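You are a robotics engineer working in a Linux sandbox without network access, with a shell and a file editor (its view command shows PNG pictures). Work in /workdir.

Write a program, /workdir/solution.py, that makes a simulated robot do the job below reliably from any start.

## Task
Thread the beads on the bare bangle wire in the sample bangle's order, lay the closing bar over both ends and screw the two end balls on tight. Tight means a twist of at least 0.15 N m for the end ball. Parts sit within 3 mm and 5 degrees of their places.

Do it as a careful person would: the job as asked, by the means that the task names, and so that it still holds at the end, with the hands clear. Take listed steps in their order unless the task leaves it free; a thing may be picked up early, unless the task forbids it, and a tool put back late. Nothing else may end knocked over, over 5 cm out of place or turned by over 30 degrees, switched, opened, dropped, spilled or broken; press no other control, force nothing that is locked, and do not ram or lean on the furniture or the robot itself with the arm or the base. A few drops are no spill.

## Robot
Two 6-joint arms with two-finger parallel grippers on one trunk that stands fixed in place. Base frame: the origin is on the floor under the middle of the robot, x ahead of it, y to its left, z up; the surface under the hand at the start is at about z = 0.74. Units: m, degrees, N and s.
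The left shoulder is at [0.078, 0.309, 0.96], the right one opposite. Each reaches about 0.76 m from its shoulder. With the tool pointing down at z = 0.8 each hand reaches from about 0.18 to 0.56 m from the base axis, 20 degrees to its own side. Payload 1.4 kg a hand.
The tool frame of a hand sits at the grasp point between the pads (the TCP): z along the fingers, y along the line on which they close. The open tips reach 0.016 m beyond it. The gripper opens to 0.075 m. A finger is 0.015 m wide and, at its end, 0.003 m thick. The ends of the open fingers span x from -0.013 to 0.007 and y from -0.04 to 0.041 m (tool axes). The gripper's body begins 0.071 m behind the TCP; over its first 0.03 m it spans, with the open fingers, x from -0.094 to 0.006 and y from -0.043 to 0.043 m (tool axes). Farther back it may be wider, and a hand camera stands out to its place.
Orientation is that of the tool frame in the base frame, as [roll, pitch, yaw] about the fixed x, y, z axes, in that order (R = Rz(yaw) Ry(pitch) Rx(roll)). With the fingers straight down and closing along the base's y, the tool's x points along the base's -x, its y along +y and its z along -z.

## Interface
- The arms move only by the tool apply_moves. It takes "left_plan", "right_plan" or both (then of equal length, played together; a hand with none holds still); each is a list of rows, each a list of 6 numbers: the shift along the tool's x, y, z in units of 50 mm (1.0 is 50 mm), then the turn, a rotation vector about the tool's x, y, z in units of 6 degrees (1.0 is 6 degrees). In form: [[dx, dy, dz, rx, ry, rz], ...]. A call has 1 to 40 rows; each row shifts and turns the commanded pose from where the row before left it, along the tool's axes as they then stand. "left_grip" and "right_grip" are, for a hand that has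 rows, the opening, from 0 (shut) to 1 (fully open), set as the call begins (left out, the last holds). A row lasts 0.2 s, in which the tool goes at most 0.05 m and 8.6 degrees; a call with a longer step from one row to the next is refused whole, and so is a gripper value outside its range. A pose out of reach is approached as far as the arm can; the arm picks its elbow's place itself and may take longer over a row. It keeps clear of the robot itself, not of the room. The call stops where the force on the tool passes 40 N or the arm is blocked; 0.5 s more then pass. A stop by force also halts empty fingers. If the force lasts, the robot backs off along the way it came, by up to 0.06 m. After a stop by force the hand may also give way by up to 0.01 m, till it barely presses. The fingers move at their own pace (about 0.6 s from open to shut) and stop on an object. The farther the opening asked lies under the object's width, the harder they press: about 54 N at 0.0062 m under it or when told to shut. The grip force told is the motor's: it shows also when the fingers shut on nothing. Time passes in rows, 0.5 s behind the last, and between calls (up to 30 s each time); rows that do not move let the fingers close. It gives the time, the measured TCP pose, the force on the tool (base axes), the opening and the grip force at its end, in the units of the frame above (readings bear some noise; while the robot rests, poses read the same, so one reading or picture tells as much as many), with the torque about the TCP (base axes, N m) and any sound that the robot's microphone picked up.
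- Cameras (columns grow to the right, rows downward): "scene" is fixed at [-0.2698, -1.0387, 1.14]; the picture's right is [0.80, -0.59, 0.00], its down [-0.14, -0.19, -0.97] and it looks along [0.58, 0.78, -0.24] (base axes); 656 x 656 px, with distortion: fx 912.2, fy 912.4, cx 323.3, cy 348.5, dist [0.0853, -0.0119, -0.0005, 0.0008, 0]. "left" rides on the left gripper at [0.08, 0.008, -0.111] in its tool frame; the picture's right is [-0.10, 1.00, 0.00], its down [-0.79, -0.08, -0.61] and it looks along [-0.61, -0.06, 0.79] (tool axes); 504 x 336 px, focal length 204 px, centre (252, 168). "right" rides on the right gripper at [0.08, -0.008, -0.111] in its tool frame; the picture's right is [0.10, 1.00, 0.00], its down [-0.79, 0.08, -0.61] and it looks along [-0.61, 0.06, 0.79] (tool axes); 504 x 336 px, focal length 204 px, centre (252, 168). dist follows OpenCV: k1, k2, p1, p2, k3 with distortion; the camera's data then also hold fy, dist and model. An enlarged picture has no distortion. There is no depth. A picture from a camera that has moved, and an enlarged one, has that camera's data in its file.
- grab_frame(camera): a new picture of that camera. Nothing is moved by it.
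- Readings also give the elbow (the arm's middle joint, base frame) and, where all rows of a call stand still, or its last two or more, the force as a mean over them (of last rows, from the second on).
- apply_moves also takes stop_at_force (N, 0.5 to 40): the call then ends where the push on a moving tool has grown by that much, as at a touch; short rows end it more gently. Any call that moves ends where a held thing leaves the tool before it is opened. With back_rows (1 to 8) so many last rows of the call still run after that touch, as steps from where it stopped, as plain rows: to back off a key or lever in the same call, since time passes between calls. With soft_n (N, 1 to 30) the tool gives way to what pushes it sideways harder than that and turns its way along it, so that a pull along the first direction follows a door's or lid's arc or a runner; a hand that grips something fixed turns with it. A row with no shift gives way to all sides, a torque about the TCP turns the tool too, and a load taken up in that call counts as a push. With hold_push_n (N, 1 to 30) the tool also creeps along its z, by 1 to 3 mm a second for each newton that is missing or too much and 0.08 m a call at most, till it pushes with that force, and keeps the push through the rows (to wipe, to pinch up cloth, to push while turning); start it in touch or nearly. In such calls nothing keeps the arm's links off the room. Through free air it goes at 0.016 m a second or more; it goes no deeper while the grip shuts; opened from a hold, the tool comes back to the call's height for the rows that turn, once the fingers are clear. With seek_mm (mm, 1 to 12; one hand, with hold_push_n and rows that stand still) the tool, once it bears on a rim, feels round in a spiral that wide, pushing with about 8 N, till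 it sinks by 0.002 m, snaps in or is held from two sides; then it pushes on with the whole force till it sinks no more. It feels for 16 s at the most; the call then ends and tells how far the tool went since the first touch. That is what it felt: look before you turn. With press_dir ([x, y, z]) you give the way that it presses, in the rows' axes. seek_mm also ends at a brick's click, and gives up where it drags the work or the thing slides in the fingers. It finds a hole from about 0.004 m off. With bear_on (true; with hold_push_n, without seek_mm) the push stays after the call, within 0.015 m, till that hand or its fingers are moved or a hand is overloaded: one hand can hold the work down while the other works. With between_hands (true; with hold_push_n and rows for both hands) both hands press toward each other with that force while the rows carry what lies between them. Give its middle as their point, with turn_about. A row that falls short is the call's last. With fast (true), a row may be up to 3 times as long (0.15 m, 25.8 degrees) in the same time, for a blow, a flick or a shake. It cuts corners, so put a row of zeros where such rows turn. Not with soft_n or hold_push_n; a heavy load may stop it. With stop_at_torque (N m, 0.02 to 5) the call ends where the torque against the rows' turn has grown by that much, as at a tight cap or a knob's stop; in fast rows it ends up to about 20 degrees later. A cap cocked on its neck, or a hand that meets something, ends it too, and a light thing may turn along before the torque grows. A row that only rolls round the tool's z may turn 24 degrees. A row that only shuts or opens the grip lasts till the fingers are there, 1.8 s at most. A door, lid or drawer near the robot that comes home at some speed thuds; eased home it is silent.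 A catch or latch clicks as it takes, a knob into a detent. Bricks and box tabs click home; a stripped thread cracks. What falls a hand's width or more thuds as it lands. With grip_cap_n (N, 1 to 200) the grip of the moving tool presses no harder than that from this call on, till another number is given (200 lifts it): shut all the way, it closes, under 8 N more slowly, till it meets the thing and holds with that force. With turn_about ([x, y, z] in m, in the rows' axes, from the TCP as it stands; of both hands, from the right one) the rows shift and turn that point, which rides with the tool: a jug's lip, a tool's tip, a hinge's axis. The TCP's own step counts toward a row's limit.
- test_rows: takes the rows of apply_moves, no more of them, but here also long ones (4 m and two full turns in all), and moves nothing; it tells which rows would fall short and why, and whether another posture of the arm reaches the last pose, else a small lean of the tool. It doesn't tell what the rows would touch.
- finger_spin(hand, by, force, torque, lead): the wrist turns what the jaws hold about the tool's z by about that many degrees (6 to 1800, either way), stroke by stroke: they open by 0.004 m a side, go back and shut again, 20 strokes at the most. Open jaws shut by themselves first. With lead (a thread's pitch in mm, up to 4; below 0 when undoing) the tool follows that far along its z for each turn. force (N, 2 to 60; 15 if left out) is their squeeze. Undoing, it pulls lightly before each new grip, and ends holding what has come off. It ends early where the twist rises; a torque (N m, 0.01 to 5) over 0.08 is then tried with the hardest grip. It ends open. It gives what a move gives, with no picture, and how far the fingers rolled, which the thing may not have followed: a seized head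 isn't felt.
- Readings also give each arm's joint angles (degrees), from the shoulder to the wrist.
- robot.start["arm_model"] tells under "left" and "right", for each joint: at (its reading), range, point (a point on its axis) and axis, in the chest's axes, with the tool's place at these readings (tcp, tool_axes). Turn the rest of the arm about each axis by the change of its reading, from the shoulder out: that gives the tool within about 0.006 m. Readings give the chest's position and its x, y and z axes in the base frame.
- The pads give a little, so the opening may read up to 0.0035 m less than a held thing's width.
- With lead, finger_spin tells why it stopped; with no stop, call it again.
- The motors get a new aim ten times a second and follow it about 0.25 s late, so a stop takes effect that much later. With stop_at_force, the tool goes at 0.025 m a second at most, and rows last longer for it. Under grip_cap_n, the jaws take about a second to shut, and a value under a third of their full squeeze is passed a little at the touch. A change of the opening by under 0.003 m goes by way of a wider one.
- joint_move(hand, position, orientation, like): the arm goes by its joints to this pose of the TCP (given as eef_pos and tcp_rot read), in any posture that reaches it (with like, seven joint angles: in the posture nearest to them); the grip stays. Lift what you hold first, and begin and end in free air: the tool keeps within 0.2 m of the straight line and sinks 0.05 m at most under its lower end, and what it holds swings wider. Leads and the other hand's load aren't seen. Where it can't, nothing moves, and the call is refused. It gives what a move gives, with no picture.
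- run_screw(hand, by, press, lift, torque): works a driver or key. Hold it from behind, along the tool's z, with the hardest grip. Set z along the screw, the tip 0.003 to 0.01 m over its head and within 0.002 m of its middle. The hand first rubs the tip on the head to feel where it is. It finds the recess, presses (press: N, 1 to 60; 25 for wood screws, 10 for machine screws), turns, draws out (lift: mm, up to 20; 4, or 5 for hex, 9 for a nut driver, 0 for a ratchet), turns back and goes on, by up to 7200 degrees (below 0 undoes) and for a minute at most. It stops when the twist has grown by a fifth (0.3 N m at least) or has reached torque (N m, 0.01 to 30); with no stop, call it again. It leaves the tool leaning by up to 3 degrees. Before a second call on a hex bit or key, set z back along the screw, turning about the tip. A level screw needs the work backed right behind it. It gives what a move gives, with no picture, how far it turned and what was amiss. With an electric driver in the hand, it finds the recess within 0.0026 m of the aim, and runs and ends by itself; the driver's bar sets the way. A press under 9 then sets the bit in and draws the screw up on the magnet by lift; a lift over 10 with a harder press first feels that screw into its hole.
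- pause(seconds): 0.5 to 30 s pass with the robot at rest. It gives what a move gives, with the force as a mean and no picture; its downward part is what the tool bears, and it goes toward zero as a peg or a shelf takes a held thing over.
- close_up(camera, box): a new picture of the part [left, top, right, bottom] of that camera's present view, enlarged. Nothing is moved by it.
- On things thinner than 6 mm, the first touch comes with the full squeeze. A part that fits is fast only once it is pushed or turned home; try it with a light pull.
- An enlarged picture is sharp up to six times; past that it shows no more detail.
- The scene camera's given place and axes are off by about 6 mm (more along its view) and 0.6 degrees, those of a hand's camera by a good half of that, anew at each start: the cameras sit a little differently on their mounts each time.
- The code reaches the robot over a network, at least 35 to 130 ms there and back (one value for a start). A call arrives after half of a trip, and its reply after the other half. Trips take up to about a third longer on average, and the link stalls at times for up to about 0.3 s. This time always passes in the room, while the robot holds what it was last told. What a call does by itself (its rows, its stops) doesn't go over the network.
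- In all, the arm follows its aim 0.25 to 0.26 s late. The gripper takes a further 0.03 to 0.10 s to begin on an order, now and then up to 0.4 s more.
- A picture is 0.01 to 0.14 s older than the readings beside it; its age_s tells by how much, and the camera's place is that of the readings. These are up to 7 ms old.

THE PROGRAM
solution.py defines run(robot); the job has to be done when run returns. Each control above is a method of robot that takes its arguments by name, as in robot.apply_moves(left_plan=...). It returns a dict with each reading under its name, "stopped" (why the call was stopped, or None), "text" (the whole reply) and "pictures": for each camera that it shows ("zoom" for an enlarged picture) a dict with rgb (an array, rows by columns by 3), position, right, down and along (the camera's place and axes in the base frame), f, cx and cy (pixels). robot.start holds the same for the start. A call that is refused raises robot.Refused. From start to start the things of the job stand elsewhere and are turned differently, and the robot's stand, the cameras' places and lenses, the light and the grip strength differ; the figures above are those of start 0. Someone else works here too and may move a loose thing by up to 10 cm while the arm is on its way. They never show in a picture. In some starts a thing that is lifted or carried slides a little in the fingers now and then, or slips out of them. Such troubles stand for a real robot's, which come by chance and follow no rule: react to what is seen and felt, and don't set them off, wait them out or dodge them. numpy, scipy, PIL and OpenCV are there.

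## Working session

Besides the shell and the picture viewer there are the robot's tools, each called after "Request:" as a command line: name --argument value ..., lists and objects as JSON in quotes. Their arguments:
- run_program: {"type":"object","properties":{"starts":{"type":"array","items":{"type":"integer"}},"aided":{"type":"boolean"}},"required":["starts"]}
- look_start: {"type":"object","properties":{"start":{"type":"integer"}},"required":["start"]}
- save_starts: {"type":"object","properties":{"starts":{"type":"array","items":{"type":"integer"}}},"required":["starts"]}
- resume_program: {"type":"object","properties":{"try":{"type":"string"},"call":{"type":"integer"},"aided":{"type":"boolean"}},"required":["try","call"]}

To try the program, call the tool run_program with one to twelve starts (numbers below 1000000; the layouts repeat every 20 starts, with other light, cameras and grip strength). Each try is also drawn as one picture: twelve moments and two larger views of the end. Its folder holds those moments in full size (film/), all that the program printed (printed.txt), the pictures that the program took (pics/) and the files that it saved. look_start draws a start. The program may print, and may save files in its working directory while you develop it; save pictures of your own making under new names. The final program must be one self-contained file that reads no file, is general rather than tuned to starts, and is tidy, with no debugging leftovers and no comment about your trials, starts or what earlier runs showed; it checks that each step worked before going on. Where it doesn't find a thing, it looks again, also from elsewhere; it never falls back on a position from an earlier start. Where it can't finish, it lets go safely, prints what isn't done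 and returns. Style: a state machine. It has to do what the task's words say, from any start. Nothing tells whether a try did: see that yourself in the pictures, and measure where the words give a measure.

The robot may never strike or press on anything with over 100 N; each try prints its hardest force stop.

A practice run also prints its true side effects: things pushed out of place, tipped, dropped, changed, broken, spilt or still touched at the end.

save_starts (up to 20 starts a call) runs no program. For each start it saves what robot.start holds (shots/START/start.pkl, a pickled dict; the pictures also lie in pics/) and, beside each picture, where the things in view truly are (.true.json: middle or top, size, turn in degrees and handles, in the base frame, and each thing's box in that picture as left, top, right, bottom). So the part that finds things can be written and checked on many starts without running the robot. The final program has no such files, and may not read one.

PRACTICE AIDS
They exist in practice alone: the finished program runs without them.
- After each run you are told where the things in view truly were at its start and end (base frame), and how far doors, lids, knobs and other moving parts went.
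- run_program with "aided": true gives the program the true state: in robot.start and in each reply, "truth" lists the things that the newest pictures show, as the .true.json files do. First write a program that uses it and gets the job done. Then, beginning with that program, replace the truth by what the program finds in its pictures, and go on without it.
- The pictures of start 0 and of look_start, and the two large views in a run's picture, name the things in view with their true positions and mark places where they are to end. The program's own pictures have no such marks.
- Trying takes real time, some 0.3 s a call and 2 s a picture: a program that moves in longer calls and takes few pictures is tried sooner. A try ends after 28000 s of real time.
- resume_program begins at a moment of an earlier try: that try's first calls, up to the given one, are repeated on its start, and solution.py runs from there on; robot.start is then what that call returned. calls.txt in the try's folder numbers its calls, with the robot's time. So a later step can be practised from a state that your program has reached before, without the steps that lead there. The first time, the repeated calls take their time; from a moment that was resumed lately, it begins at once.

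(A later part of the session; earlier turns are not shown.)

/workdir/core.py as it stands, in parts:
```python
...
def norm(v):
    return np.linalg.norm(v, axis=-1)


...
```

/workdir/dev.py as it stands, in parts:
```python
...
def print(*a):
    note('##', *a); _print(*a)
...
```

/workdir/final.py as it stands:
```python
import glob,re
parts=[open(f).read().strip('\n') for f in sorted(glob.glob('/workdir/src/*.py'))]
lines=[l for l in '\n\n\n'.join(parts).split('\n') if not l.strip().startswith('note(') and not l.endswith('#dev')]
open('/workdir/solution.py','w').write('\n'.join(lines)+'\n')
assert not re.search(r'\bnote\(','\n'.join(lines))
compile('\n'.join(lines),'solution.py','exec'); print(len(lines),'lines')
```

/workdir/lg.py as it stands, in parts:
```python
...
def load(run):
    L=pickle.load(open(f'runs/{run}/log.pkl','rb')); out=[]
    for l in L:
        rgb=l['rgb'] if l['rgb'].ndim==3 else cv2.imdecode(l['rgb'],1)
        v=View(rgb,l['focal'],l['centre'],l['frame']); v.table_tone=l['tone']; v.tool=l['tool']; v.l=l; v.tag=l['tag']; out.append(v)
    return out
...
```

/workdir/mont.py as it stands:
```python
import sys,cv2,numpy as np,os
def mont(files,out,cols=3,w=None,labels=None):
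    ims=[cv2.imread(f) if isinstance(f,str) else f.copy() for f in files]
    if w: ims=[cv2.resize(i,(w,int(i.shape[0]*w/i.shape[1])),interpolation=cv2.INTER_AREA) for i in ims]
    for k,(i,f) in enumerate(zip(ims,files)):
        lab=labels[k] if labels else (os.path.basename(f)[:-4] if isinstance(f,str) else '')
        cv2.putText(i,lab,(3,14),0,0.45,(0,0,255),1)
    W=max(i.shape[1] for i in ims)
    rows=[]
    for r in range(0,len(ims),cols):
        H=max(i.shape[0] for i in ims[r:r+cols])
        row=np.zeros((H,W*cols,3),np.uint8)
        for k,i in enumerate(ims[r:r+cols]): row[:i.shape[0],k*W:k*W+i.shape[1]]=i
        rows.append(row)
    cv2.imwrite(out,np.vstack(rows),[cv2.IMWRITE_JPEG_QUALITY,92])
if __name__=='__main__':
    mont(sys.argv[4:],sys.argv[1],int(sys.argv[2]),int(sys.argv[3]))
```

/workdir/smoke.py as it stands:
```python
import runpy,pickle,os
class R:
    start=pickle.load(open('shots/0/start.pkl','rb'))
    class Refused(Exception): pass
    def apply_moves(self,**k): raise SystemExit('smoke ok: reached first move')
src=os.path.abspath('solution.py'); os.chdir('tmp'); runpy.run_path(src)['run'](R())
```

View /workdir/tmp/a.jpg

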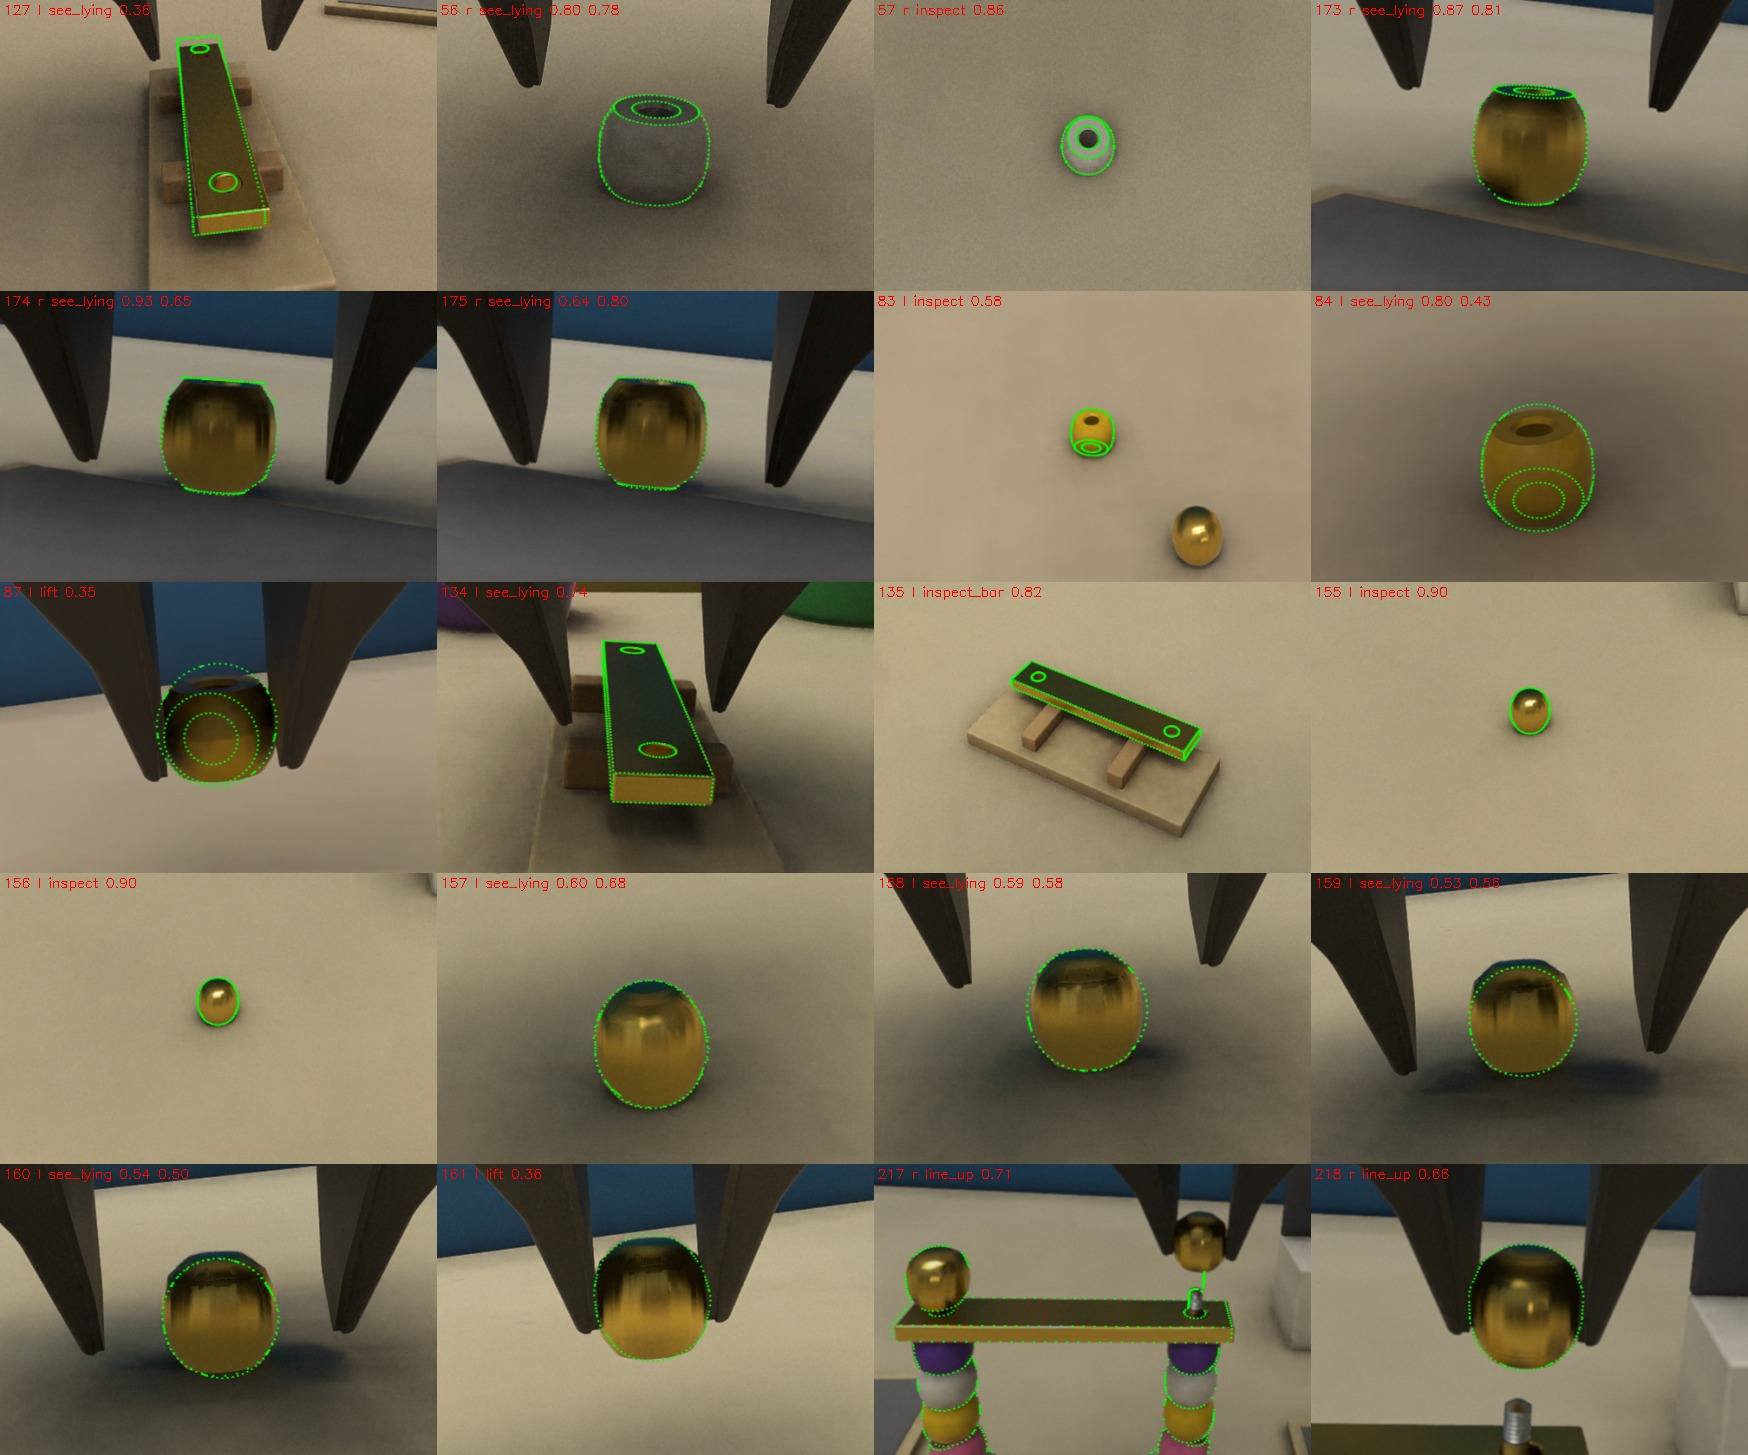

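```bash
cd /workdir && cat > an76.py <<'EOF'
from lg import *
for run in sorted(glob.glob('runs/038_*')):
    M=pickle.load(open(run+'/moves.pkl','rb'))
    big=[i for i,m in enumerate(M) if m[2] and m[1]==1 and norm(m[7])>.004 and np.abs(m[4]-m[3]).max()<.06]
    print(run,len(M),big)
    if run[-3:] in('605','627'):
        for i in sorted({j for b in big for j in range(b-1,b+2)})[:14]:
            m=M[i]; print('  ',i,m[0][0],m[2],np.degrees(m[4]).round(0).astype(int),'miss',np.degrees(m[5]-m[4]),'bias',np.degrees(m[6]),m[7]*1e3)
EOF
python3 an76.py
```

```text
runs/038_start500 530 [82, 139, 205, 238, 349, 360, 361, 382, 383, 386, 391, 392, 397, 417, 421, 422, 429, 430]
runs/038_start601 437 [209, 240, 241, 300, 307, 331, 332, 334, 335, 338, 342]
runs/038_start602 498 [224, 225, 270, 464, 465, 466, 467]
runs/038_start605 486 [49, 82, 247, 251, 252, 447, 457]
   48 r True [  33   36   82   41  121   46] miss [-0.07  0.34 -0.19 -0.29  0.04  0.00] bias [ 0.05 -0.22  0.31  0.09 -0.13 -0.18] [ 1.67  0.25 -1.35]
   49 r True [  33   36   83   40  121   47] miss [-0.03  0.03 -1.08  0.80 -0.14  0.02] bias [ 0.02 -0.08  0.22 -0.03 -0.12 -0.18] [ 1.82  1.29  4.64]
   50 r True [  33   36   83   40  121   47] miss [-0.03 -0.11  0.96 -0.97  0.13 -0.09] bias [-0.01 -0.05 -0.72  0.67 -0.23 -0.16] [-0.51 -1.12 -3.02]
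   81 r True [-23  22 152 -28  94   5] miss [ 0.13  0.14  0.12  0.26  0.01 -0.16] bias [ 0.09 -0.23  0.10  0.19 -0.07  0.19] [-1.99  1.46 -1.73]
   82 r True [-23  22 152 -28  94   5] miss [ 0.12 -0.06 -0.64  0.12  0.06 -0.02] bias [ 0.13 -0.18  0.15  0.28 -0.06  0.14] [ 4.56 -1.31  2.39]
   83 r True [-23  14 150 -19  94   6] miss [ 0.00  0.06  0.23 -0.47  0.06  0.05] bias [ 0.17 -0.20 -0.06  0.32 -0.04  0.13] [-0.19 -0.08 -0.30]
   246 l True [ -3  73  28  84 114 103] miss [ 0.08 -0.69  1.24 -0.84 -0.31 -0.26] bias [-0.01  0.52 -0.45  0.35  0.02  0.04] [-0.03 -1.63  0.34]
   247 l True [ -3  74  32  80 114 104] miss [ 0.00  0.87 -0.67  0.40  0.19  0.32] bias [ 0.07 -0.11  0.69 -0.42 -0.26 -0.21] [-1.27  0.50 -4.50]
   248 l True [ -3  74  32  80 114 104] miss [ 0.00 -0.44  0.10 -0.06 -0.00 -0.17] bias [ 0.07  0.65  0.09 -0.07 -0.10  0.08] [ 1.07 -0.01  3.32]
   250 l True [ -3  74  34  78 114 104] miss [ 0.03 -0.22 -0.24 -0.14  0.04 -0.02] bias [ 0.09  0.48 -0.16  0.07 -0.12  0.02] [ 2.43 -0.04  2.91]
   251 l True [ -3  74  34  78 114 104] miss [ 0.03  0.40 -0.10  0.52  0.03  0.09] bias [ 0.10  0.39 -0.25  0.01 -0.10  0.01] [-3.00 -0.34 -2.90]
   252 l True [ -3  74  34  78 114 104] miss [ 0.03  0.14 -1.15  0.49  0.02 -0.03] bias [ 0.11  0.53 -0.28  0.19 -0.09  0.04] [ 2.67 -0.08  3.70]
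   253 l True [ -3  74  34  78 114 104] miss [ 0.03 -0.43  0.89 -0.34  0.09 -0.07] bias [ 0.14  0.65 -1.28  0.62 -0.07  0.01] [-1.23 -0.12 -0.07]
   446 r True [ 18  48  60  65  57 -67] miss [ 0.04  0.30 -0.21 -0.01  0.34 -0.50] bias [-0.13 -0.27  0.15  0.08 -0.03 -0.10] [ 1.13 -0.34 -1.77]
runs/038_start608 503 [66, 67, 68, 70, 94, 121, 203, 204, 220, 319, 348]
runs/038_start611 487 [49, 50, 91, 93, 122, 174, 255, 256, 373, 432]
runs/038_start613 483 [143, 144, 145, 146, 147, 196, 250, 333, 345, 346, 405]
runs/038_start614 498 [98, 295, 317, 379, 479, 484, 485]
runs/038_start615 467 [154, 263, 355, 356]
runs/038_start620 479 [108, 260, 311, 312, 314, 315, 346, 358, 365, 371, 372, 373, 375, 376, 377, 440, 448, 449]
runs/038_start626 592 [54, 95, 119, 298, 371, 381, 382, 383, 387, 388, 426, 451, 484, 513, 563]
runs/038_start627 579 [152, 228, 397, 402, 459, 482, 495]
   151 l True [  44   52   56   39  106   17] miss [-0.16 -0.41  1.09 -0.66 -0.30 -0.30] bias [-0.04  0.26 -0.19  0.19  0.21  0.11] [-0.36  1.74 -1.62]
   152 l True [  44   52   56   39  106   17] miss [ 0.02  0.33 -1.46  0.80  0.17  0.38] bias [-0.18 -0.10  0.76 -0.39 -0.05 -0.14] [ 1.80 -1.65  4.45]
   153 l True [  44   52   56   39  106   17] miss [ 0.02 -0.12  0.91 -0.72 -0.13 -0.18] bias [-0.16  0.19 -0.52  0.31  0.10  0.19] [-0.89  0.30 -3.25]
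   227 l True [  46   49   65   44  135   53] miss [ 0.10  0.04 -0.09 -0.20  0.12  0.05] bias [-0.24  0.18 -0.60  0.58 -0.15 -0.28] [ 0.33 -1.28  0.57]
   228 l True [  46   49   65   44  135   53] miss [ 0.01  0.08  0.80 -0.69  0.04 -0.03] bias [-0.20  0.20 -0.63  0.51 -0.11 -0.26] [-0.81  0.86 -4.26]
   229 l False [  46   49   66   42  135   53] miss [ 0.01  0.15 -0.69  0.79  0.05  0.14] bias [-0.19  0.26  0.07 -0.08 -0.07 -0.28] [ 0.05 -0.06  1.52]
   396 r True [ 27  47  61  55  57 -63] miss [-0.10 -0.22  0.31 -0.05 -0.10 -0.09] bias [-0.11 -0.37  0.55 -0.13  0.11 -0.19] [-0.33 -0.91  0.43]
   397 r True [ 27  47  61  54  57 -63] miss [-0.04  0.00  0.78 -0.48  0.04  0.23] bias [-0.20 -0.56  0.82 -0.17  0.03 -0.26] [-1.25 -1.10 -3.65]
   398 r True [ 27  47  61  54  57 -63] miss [ 0.20 -0.14 -0.45  0.58  0.14 -0.28] bias [-0.22 -0.55  1.21 -0.41  0.05 -0.15] [-0.69  1.04  2.94]
   401 r True [ 27  47  61  55  57 -63] miss [ 0.07 -0.19 -0.04 -0.05  0.16  0.13] bias [-0.12 -0.58  0.99 -0.23  0.11 -0.21] [ 0.29  0.39  1.68]
   402 r True [ 27  47  62  54  57 -63] miss [ 0.05 -0.11  0.95 -0.61  0.18  0.15] bias [-0.06 -0.75  0.96 -0.27  0.24 -0.10] [-1.50 -0.85 -3.64]
   403 r True [ 27  47  62  54  57 -63] miss [-0.00  0.05 -0.63  0.59  0.01 -0.40] bias [-0.02 -0.84  1.79 -0.80  0.40  0.03] [ 0.57  0.14  2.36]
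   458 r True [ 27  52  51  64  55 -73] miss [-0.24 -0.41  1.44 -0.52 -0.25 -0.17] bias [ 0.12  0.64 -0.78  0.56 -0.04  0.42] [-1.88 -2.55 -2.93]
   459 r True [ 27  52  52  63  55 -73] miss [ 0.18  0.79 -2.19  0.33  0.32  0.20] bias [-0.10  0.27  0.55  0.09 -0.27  0.26] [ 5.16  3.46  3.39]
```

```bash
cd /workdir && cat > solution.py <<'EOF'
import numpy as np, cv2, pickle
def run(robot):
    def watch(tag, r, n):
        R = [r] + [robot.close_up(camera='right', box=[192, 130, 312, 210]) for _ in range(n)]
        print(tag, R[0]['clock'], R[-1]['clock'], 'z', ' '.join(f"{x['right_eef_pos'][2] * 1e3 - 760:.1f}" for x in R), '| j3', ' '.join(f"{x['right_joint angles'][3]:.1f}" for x in R), '| fx', ' '.join(f"{x['right_force'][0]:.0f}" for x in R))
    Z = [[0] * 6]
    watch('zero', robot.apply_moves(right_plan=Z), 4)
    watch('g24', robot.apply_moves(right_plan=Z, right_grip=.024 / .075), 10)
    watch('zero', robot.apply_moves(right_plan=Z), 6)
    watch('g32', robot.apply_moves(right_plan=Z, right_grip=.032 / .075), 6)
    watch('zero', robot.apply_moves(right_plan=Z), 6)
    watch('g19', robot.apply_moves(right_plan=Z, right_grip=.019 / .075), 6)
    watch('zero', robot.apply_moves(right_plan=Z), 6)
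EOF
```

```text
(no output)
```

Request:
resume_program --try "033_start500" --call 337

```text
start 500: the program crashed; ended at 464 s after 5 calls; force stops 0; side effects: none; picture: runs/039_start500/film.png
truly, at the start (base frame, m): teal bead middle [0.436, -0.423, 0.746], turned 170.0 degrees; white bead middle [0.319, -0.256, 0.746], turned -151.0 degrees; pink bead middle [0.463, 0.197, 0.753], turned -137.0 degrees; yellow bead middle [0.604, -0.072, 0.746], turned -130.0 degrees; white bead middle [0.708, -0.31, 0.746], turned 76.0 degrees; purple bead middle [0.375, 0.134, 0.746], turned 119.0 degrees; teal bead middle [0.554, -0.345, 0.753], turned 118.0 degrees; white bead middle [0.403, -0.029, 0.746], turned 104.0 degrees; pink bead middle [0.337, 0.032, 0.746], turned -112.0 degrees; yellow bead middle [0.42, 0.022, 0.746], turned 65.0 degrees; white bead middle [0.619, -0.274, 0.746], turned -125.0 degrees; purple bead middle [0.485, 0.316, 0.746], turned 163.0 degrees; closing bar middle [0.607, 0.388, 0.758], turned -56.0 degrees; end ball middle [0.397, -0.084, 0.747], turned -155.0 degrees; end ball middle [0.35, -0.089, 0.747], turned -29.0 degrees; red bead middle [0.451, -0.171, 0.753], turned -90.0 degrees
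truly, at the end (base frame, m): teal bead middle [0.498, -0.07, 0.789], turned 168.0 degrees; white bead middle [0.498, -0.014, 0.837], turned -175.0 degrees; pink bead middle [0.498, -0.015, 0.811], turned -102.0 degrees; yellow bead middle [0.498, -0.086, 0.824], turned -177.0 degrees; white bead middle [0.764, -0.257, 0.746], turned 76.0 degrees; purple bead middle [0.375, 0.134, 0.746], turned 119.0 degrees; teal bead middle [0.498, -0.03, 0.789], turned 168.0 degrees; white bead middle [0.498, -0.021, 0.799], turned 85.0 degrees; pink bead middle [0.498, -0.085, 0.811], turned 179.0 degrees; yellow bead middle [0.498, -0.014, 0.824], turned 46.0 degrees; white bead middle [0.498, -0.079, 0.799], turned -157.0 degrees; purple bead middle [0.485, 0.316, 0.746], turned 163.0 degrees; closing bar middle [0.607, 0.388, 0.758], turned -56.0 degrees; end ball middle [0.397, -0.084, 0.747], turned -155.0 degrees; end ball middle [0.35, -0.089, 0.747], turned -29.0 degrees; sample bangle middle [0.796, -0.07, 0.835], turned -99.0 degrees
Traceback (most recent call last):
  File "solution.py", line 7, in run
    watch('zero', robot.apply_moves(right_plan=Z), 4)
    ~~~~~^^^^^^^^^^^^^^^^^^^^^^^^^^^^^^^^^^^^^^^^^^^^
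  File "solution.py", line 5, in watch
    print(tag, R[0]['clock'], R[-1]['clock'], 'z', ' '.join(f"{x['right_eef_pos'][2] * 1e3 - 760:.1f}" for x in R), '| j3', ' '.join(f"{x['right_joint angles'][3]:.1f}" for x in R), '| fx', ' '.join(f"{x['right_force'][0]:.0f}" for x in R))
                              ~~~~~^^^^^^^^^
KeyError: 'clock'
```

```bash
cd /workdir && ls && wc -l src/*
```

```text
an1.py
an10.py
an11.py
an12.py
an13.py
an14.py
an15.py
an16.py
an17.py
an18.py
an19.py
an2.py
an20.py
an21.py
an22.py
an23.py
an24.py
an25.py
an26.py
an27.py
an28.py
an29.py
an3.py
an30.py
an31.py
an32.py
an33.py
an34.py
an35.py
an36.py
an37.py
an38.py
an39.py
an4.py
an40.py
an41.py
an42.py
an43.py
an44.py
an45.py
an46.py
an47.py
an48.py
an49.py
an5.py
an50.py
an51.py
an52.py
an53.py
an54.py
an55.py
an56.py
an57.py
an58.py
an59.py
an6.py
an60.py
an61.py
an62.py
an63.py
an64.py
an65.py
an66.py
an67.py
an68.py
an69.py
an7.py
an70.py
an71.py
an72.py
an73.py
an74.py
an75.py
an76.py
an8.py
an9.py
barexp.py
build.py
core.py
creep.py
ctx.py
dev.py
drop.py
ed.py
exp.py
exp_old.py
exp_screw.py
exp_t.py
final.py
kin.py
lg.py
mkcache.py
mont.py
old
pics
pics.py
quick.py
resume.py
runs
shots
show.py
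smoke.py
solution.py
src
start0
summ.py
sunk.py
tmp
twist.py
vis.py
   108 src/00_base.py
   120 src/10_kin.py
   105 src/20_view.py
   102 src/30_round.py
   188 src/35_shape.py
   110 src/40_calib.py
   147 src/45_layout.py
   176 src/47_parts.py
   117 src/48_table.py
   128 src/50_arm.py
    60 src/60_survey.py
   171 src/65_plan.py
   480 src/80_job.py
  2012 total
```

```bash
cd /workdir && python3 final.py && wc -l solution.py && awk 'length>120' solution.py | head && python3 smoke.py 2>&1 | tail -5; cat src/50_arm.py
```

```text
2012 lines
2012 solution.py
smoke ok: reached first move
# ---------------------------------------------------------------- moving

FULL_OPENING = 0.075
GRIP_POINT = np.array([0.0025, 0.0, 0.0125])


class Arm(Chain):
    """One arm. Its soft joints stop short of their aim, so each is aimed past its goal."""
    SLACK = np.radians([0.29, 0.45, 0.27, 0.32, 0.22, 0.2])
    LEAST_STEP = np.radians([0.06, 0.12, 0.12, 0.12, 0.12, 0.12])
    PLAY = np.radians(0.12)
    MOST_BIAS = np.radians([0.8, 1.8, 2.6, 2.2, 1.2, 1.2])
    STIFFNESS = np.array([100, 130, 130, 30, 25, 15])

    def __init__(self, robot, side, shared):
        super().__init__(robot.start, side)
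        self.robot, self.shared = robot, shared
        self.sign = 1 if side == 'left' else -1
        self.aim = self.read_pose(robot.start)
        self.bias, self.doubt = np.zeros(6), 6.0
        self.picture = robot.start['pictures'][side]
        self.opening = FULL_OPENING
        self._joints = (robot.start, self.read_joints(robot.start))

    @property
    def reading(self):
        return self.shared['reading']

    @property
    def joints(self):
        """The joint angles. The first joint has some play, within which the arm stays where it was."""
        if self._joints[0] is not self.reading:
            q = self.read_joints(self.reading)
            q[0] = np.clip(self._joints[1][0], q[0] - self.PLAY, q[0] + self.PLAY)
            self._joints = (self.reading, q)
        return self._joints[1]

    @property
    def here(self):
        return self.true(self.joints)

    @property
    def width(self):
        return self.reading[self.side + '_width']

    def send(self, aims, opening=None, step=0.03, swing=7.0, rest=0, **options):
        """Move the commanded pose along straight lines through the aims. Returns whether a torque stopped it."""
        rows, start = [], self.aim
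        for end in aims:
            twist, shift = turn_vector(start[:3, :3].T @ end[:3, :3]), end[:3, 3] - start[:3, 3]
            count = int(np.ceil(max(norm(shift) / step, np.degrees(norm(twist)) / swing, 1)))
            for i in range(count):
                axes = start[:3, :3] @ turn(twist * i / count)
                rows.append((np.r_[shift @ axes / 0.05, np.degrees(twist) / 6] / count).tolist())
            start = end
        rows += [[0.0] * 6] * rest
        if opening is not None:
            options[self.side + '_grip'], self.opening = opening / FULL_OPENING, opening
        for first in range(0, len(rows), 40):
            self.shared['reading'] = self.robot.apply_moves(**{self.side + '_plan': rows[first:first + 40]}, **options)
            stopped = self.reading['stopped']
            if stopped:
                self.aim = self.read_pose(self.reading)
                if 'torque' in stopped:
                    return True
                raise Trouble(stopped)
            if 'out of reach' in self.reading['text'] or 'leant on' in self.reading['text']:
                self.stay()
                raise Trouble(f'the {self.side} hand fell short of its aim')
        self.aim = start
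        return False

    def stay(self):
        """Make the pose that the arm has got to its commanded one."""
        self.aim, self.doubt = self.read_pose(self.reading), 6.0
        position, rotation, angles = (self.reading[self.side + k] for k in ('_eef_pos', '_tcp_rot', '_joint angles'))
        self.shared['reading'] = self.robot.joint_move(hand=self.side, position=position, orientation=rotation,
                                                       like=angles)

    def move(self, *goals, free=True, press=0.0, **options):
        """Bring the true tool through the goals. In free air, what it misses the last one by corrects the bias."""
        aims, q = [], self.joints
        first = q
        for goal in goals:
            before, q = q, self.solve(goal, q)[0]
            way = np.clip((q - before) / self.LEAST_STEP, -1, 1)
            strain = -press * self.jacobian(q, GRIP_POINT)[2] / self.STIFFNESS
            aims.append(self.nominal(q + way * self.SLACK + strain - self.bias))
        stopped = self.send(aims, **options)
        self.doubt = min(self.doubt + 0.15 + (np.abs(q - first).max() / 0.15) ** 2, 6.0)
        if free and not stopped:
            miss = self.joints - q
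            if np.abs(miss).max() > np.radians(8):
                self.stay()
                raise Trouble(f'the {self.side} arm is held up')
            self.doubt += 6.0 * (np.abs(miss).max() > np.radians(0.8))
            self.doubt /= 1 + self.doubt
            self.bias = np.clip(self.bias + self.doubt * miss, -self.MOST_BIAS, self.MOST_BIAS)
        return stopped

    def settle(self, goal, within, tries=5):
        """Move to a pose in free air till the tool rests that near it sideways."""
        for _ in range(tries):
            self.move(goal, step=0.006)
            miss = place(self.here, GRIP_POINT) - place(goal, GRIP_POINT)
            if norm(miss * [1, 1, 0.6]) < within:
                return
        if norm(miss) > within + 0.004:
            raise Trouble(f'the {self.side} hand does not get to its place')

    def nudge(self, shift, **options):
        return self.move(shifted(self.here, shift), **options)

    def grip(self, opening, **options):
        return self.send([], opening, rest=1, **options)

    def look(self, box):
        picture = self.robot.close_up(camera=self.side, box=[float(b) for b in box])['pictures']['zoom']
        return HandView(picture, self, self.joints)

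    def look_at(self, points, margin=0.015):
        """A picture, as much enlarged as is of use, of some points with a margin round them."""
        view, points = HandView(self.picture, self, self.joints), np.reshape(points, (-1, 3))
        size, pixels = np.array(view.rgb.shape[1::-1]), view.project(points)
        border = margin * view.focal / local(view.frame, points)[:, 2].min()
        half = size * np.clip(((np.ptp(pixels, axis=0) + 2 * border) / size).max(), 1 / 6, 1) / 2
        middle = np.clip((pixels.min(0) + pixels.max(0)) / 2, half, size - half)
        return self.look(np.r_[middle - half, middle + half])
```

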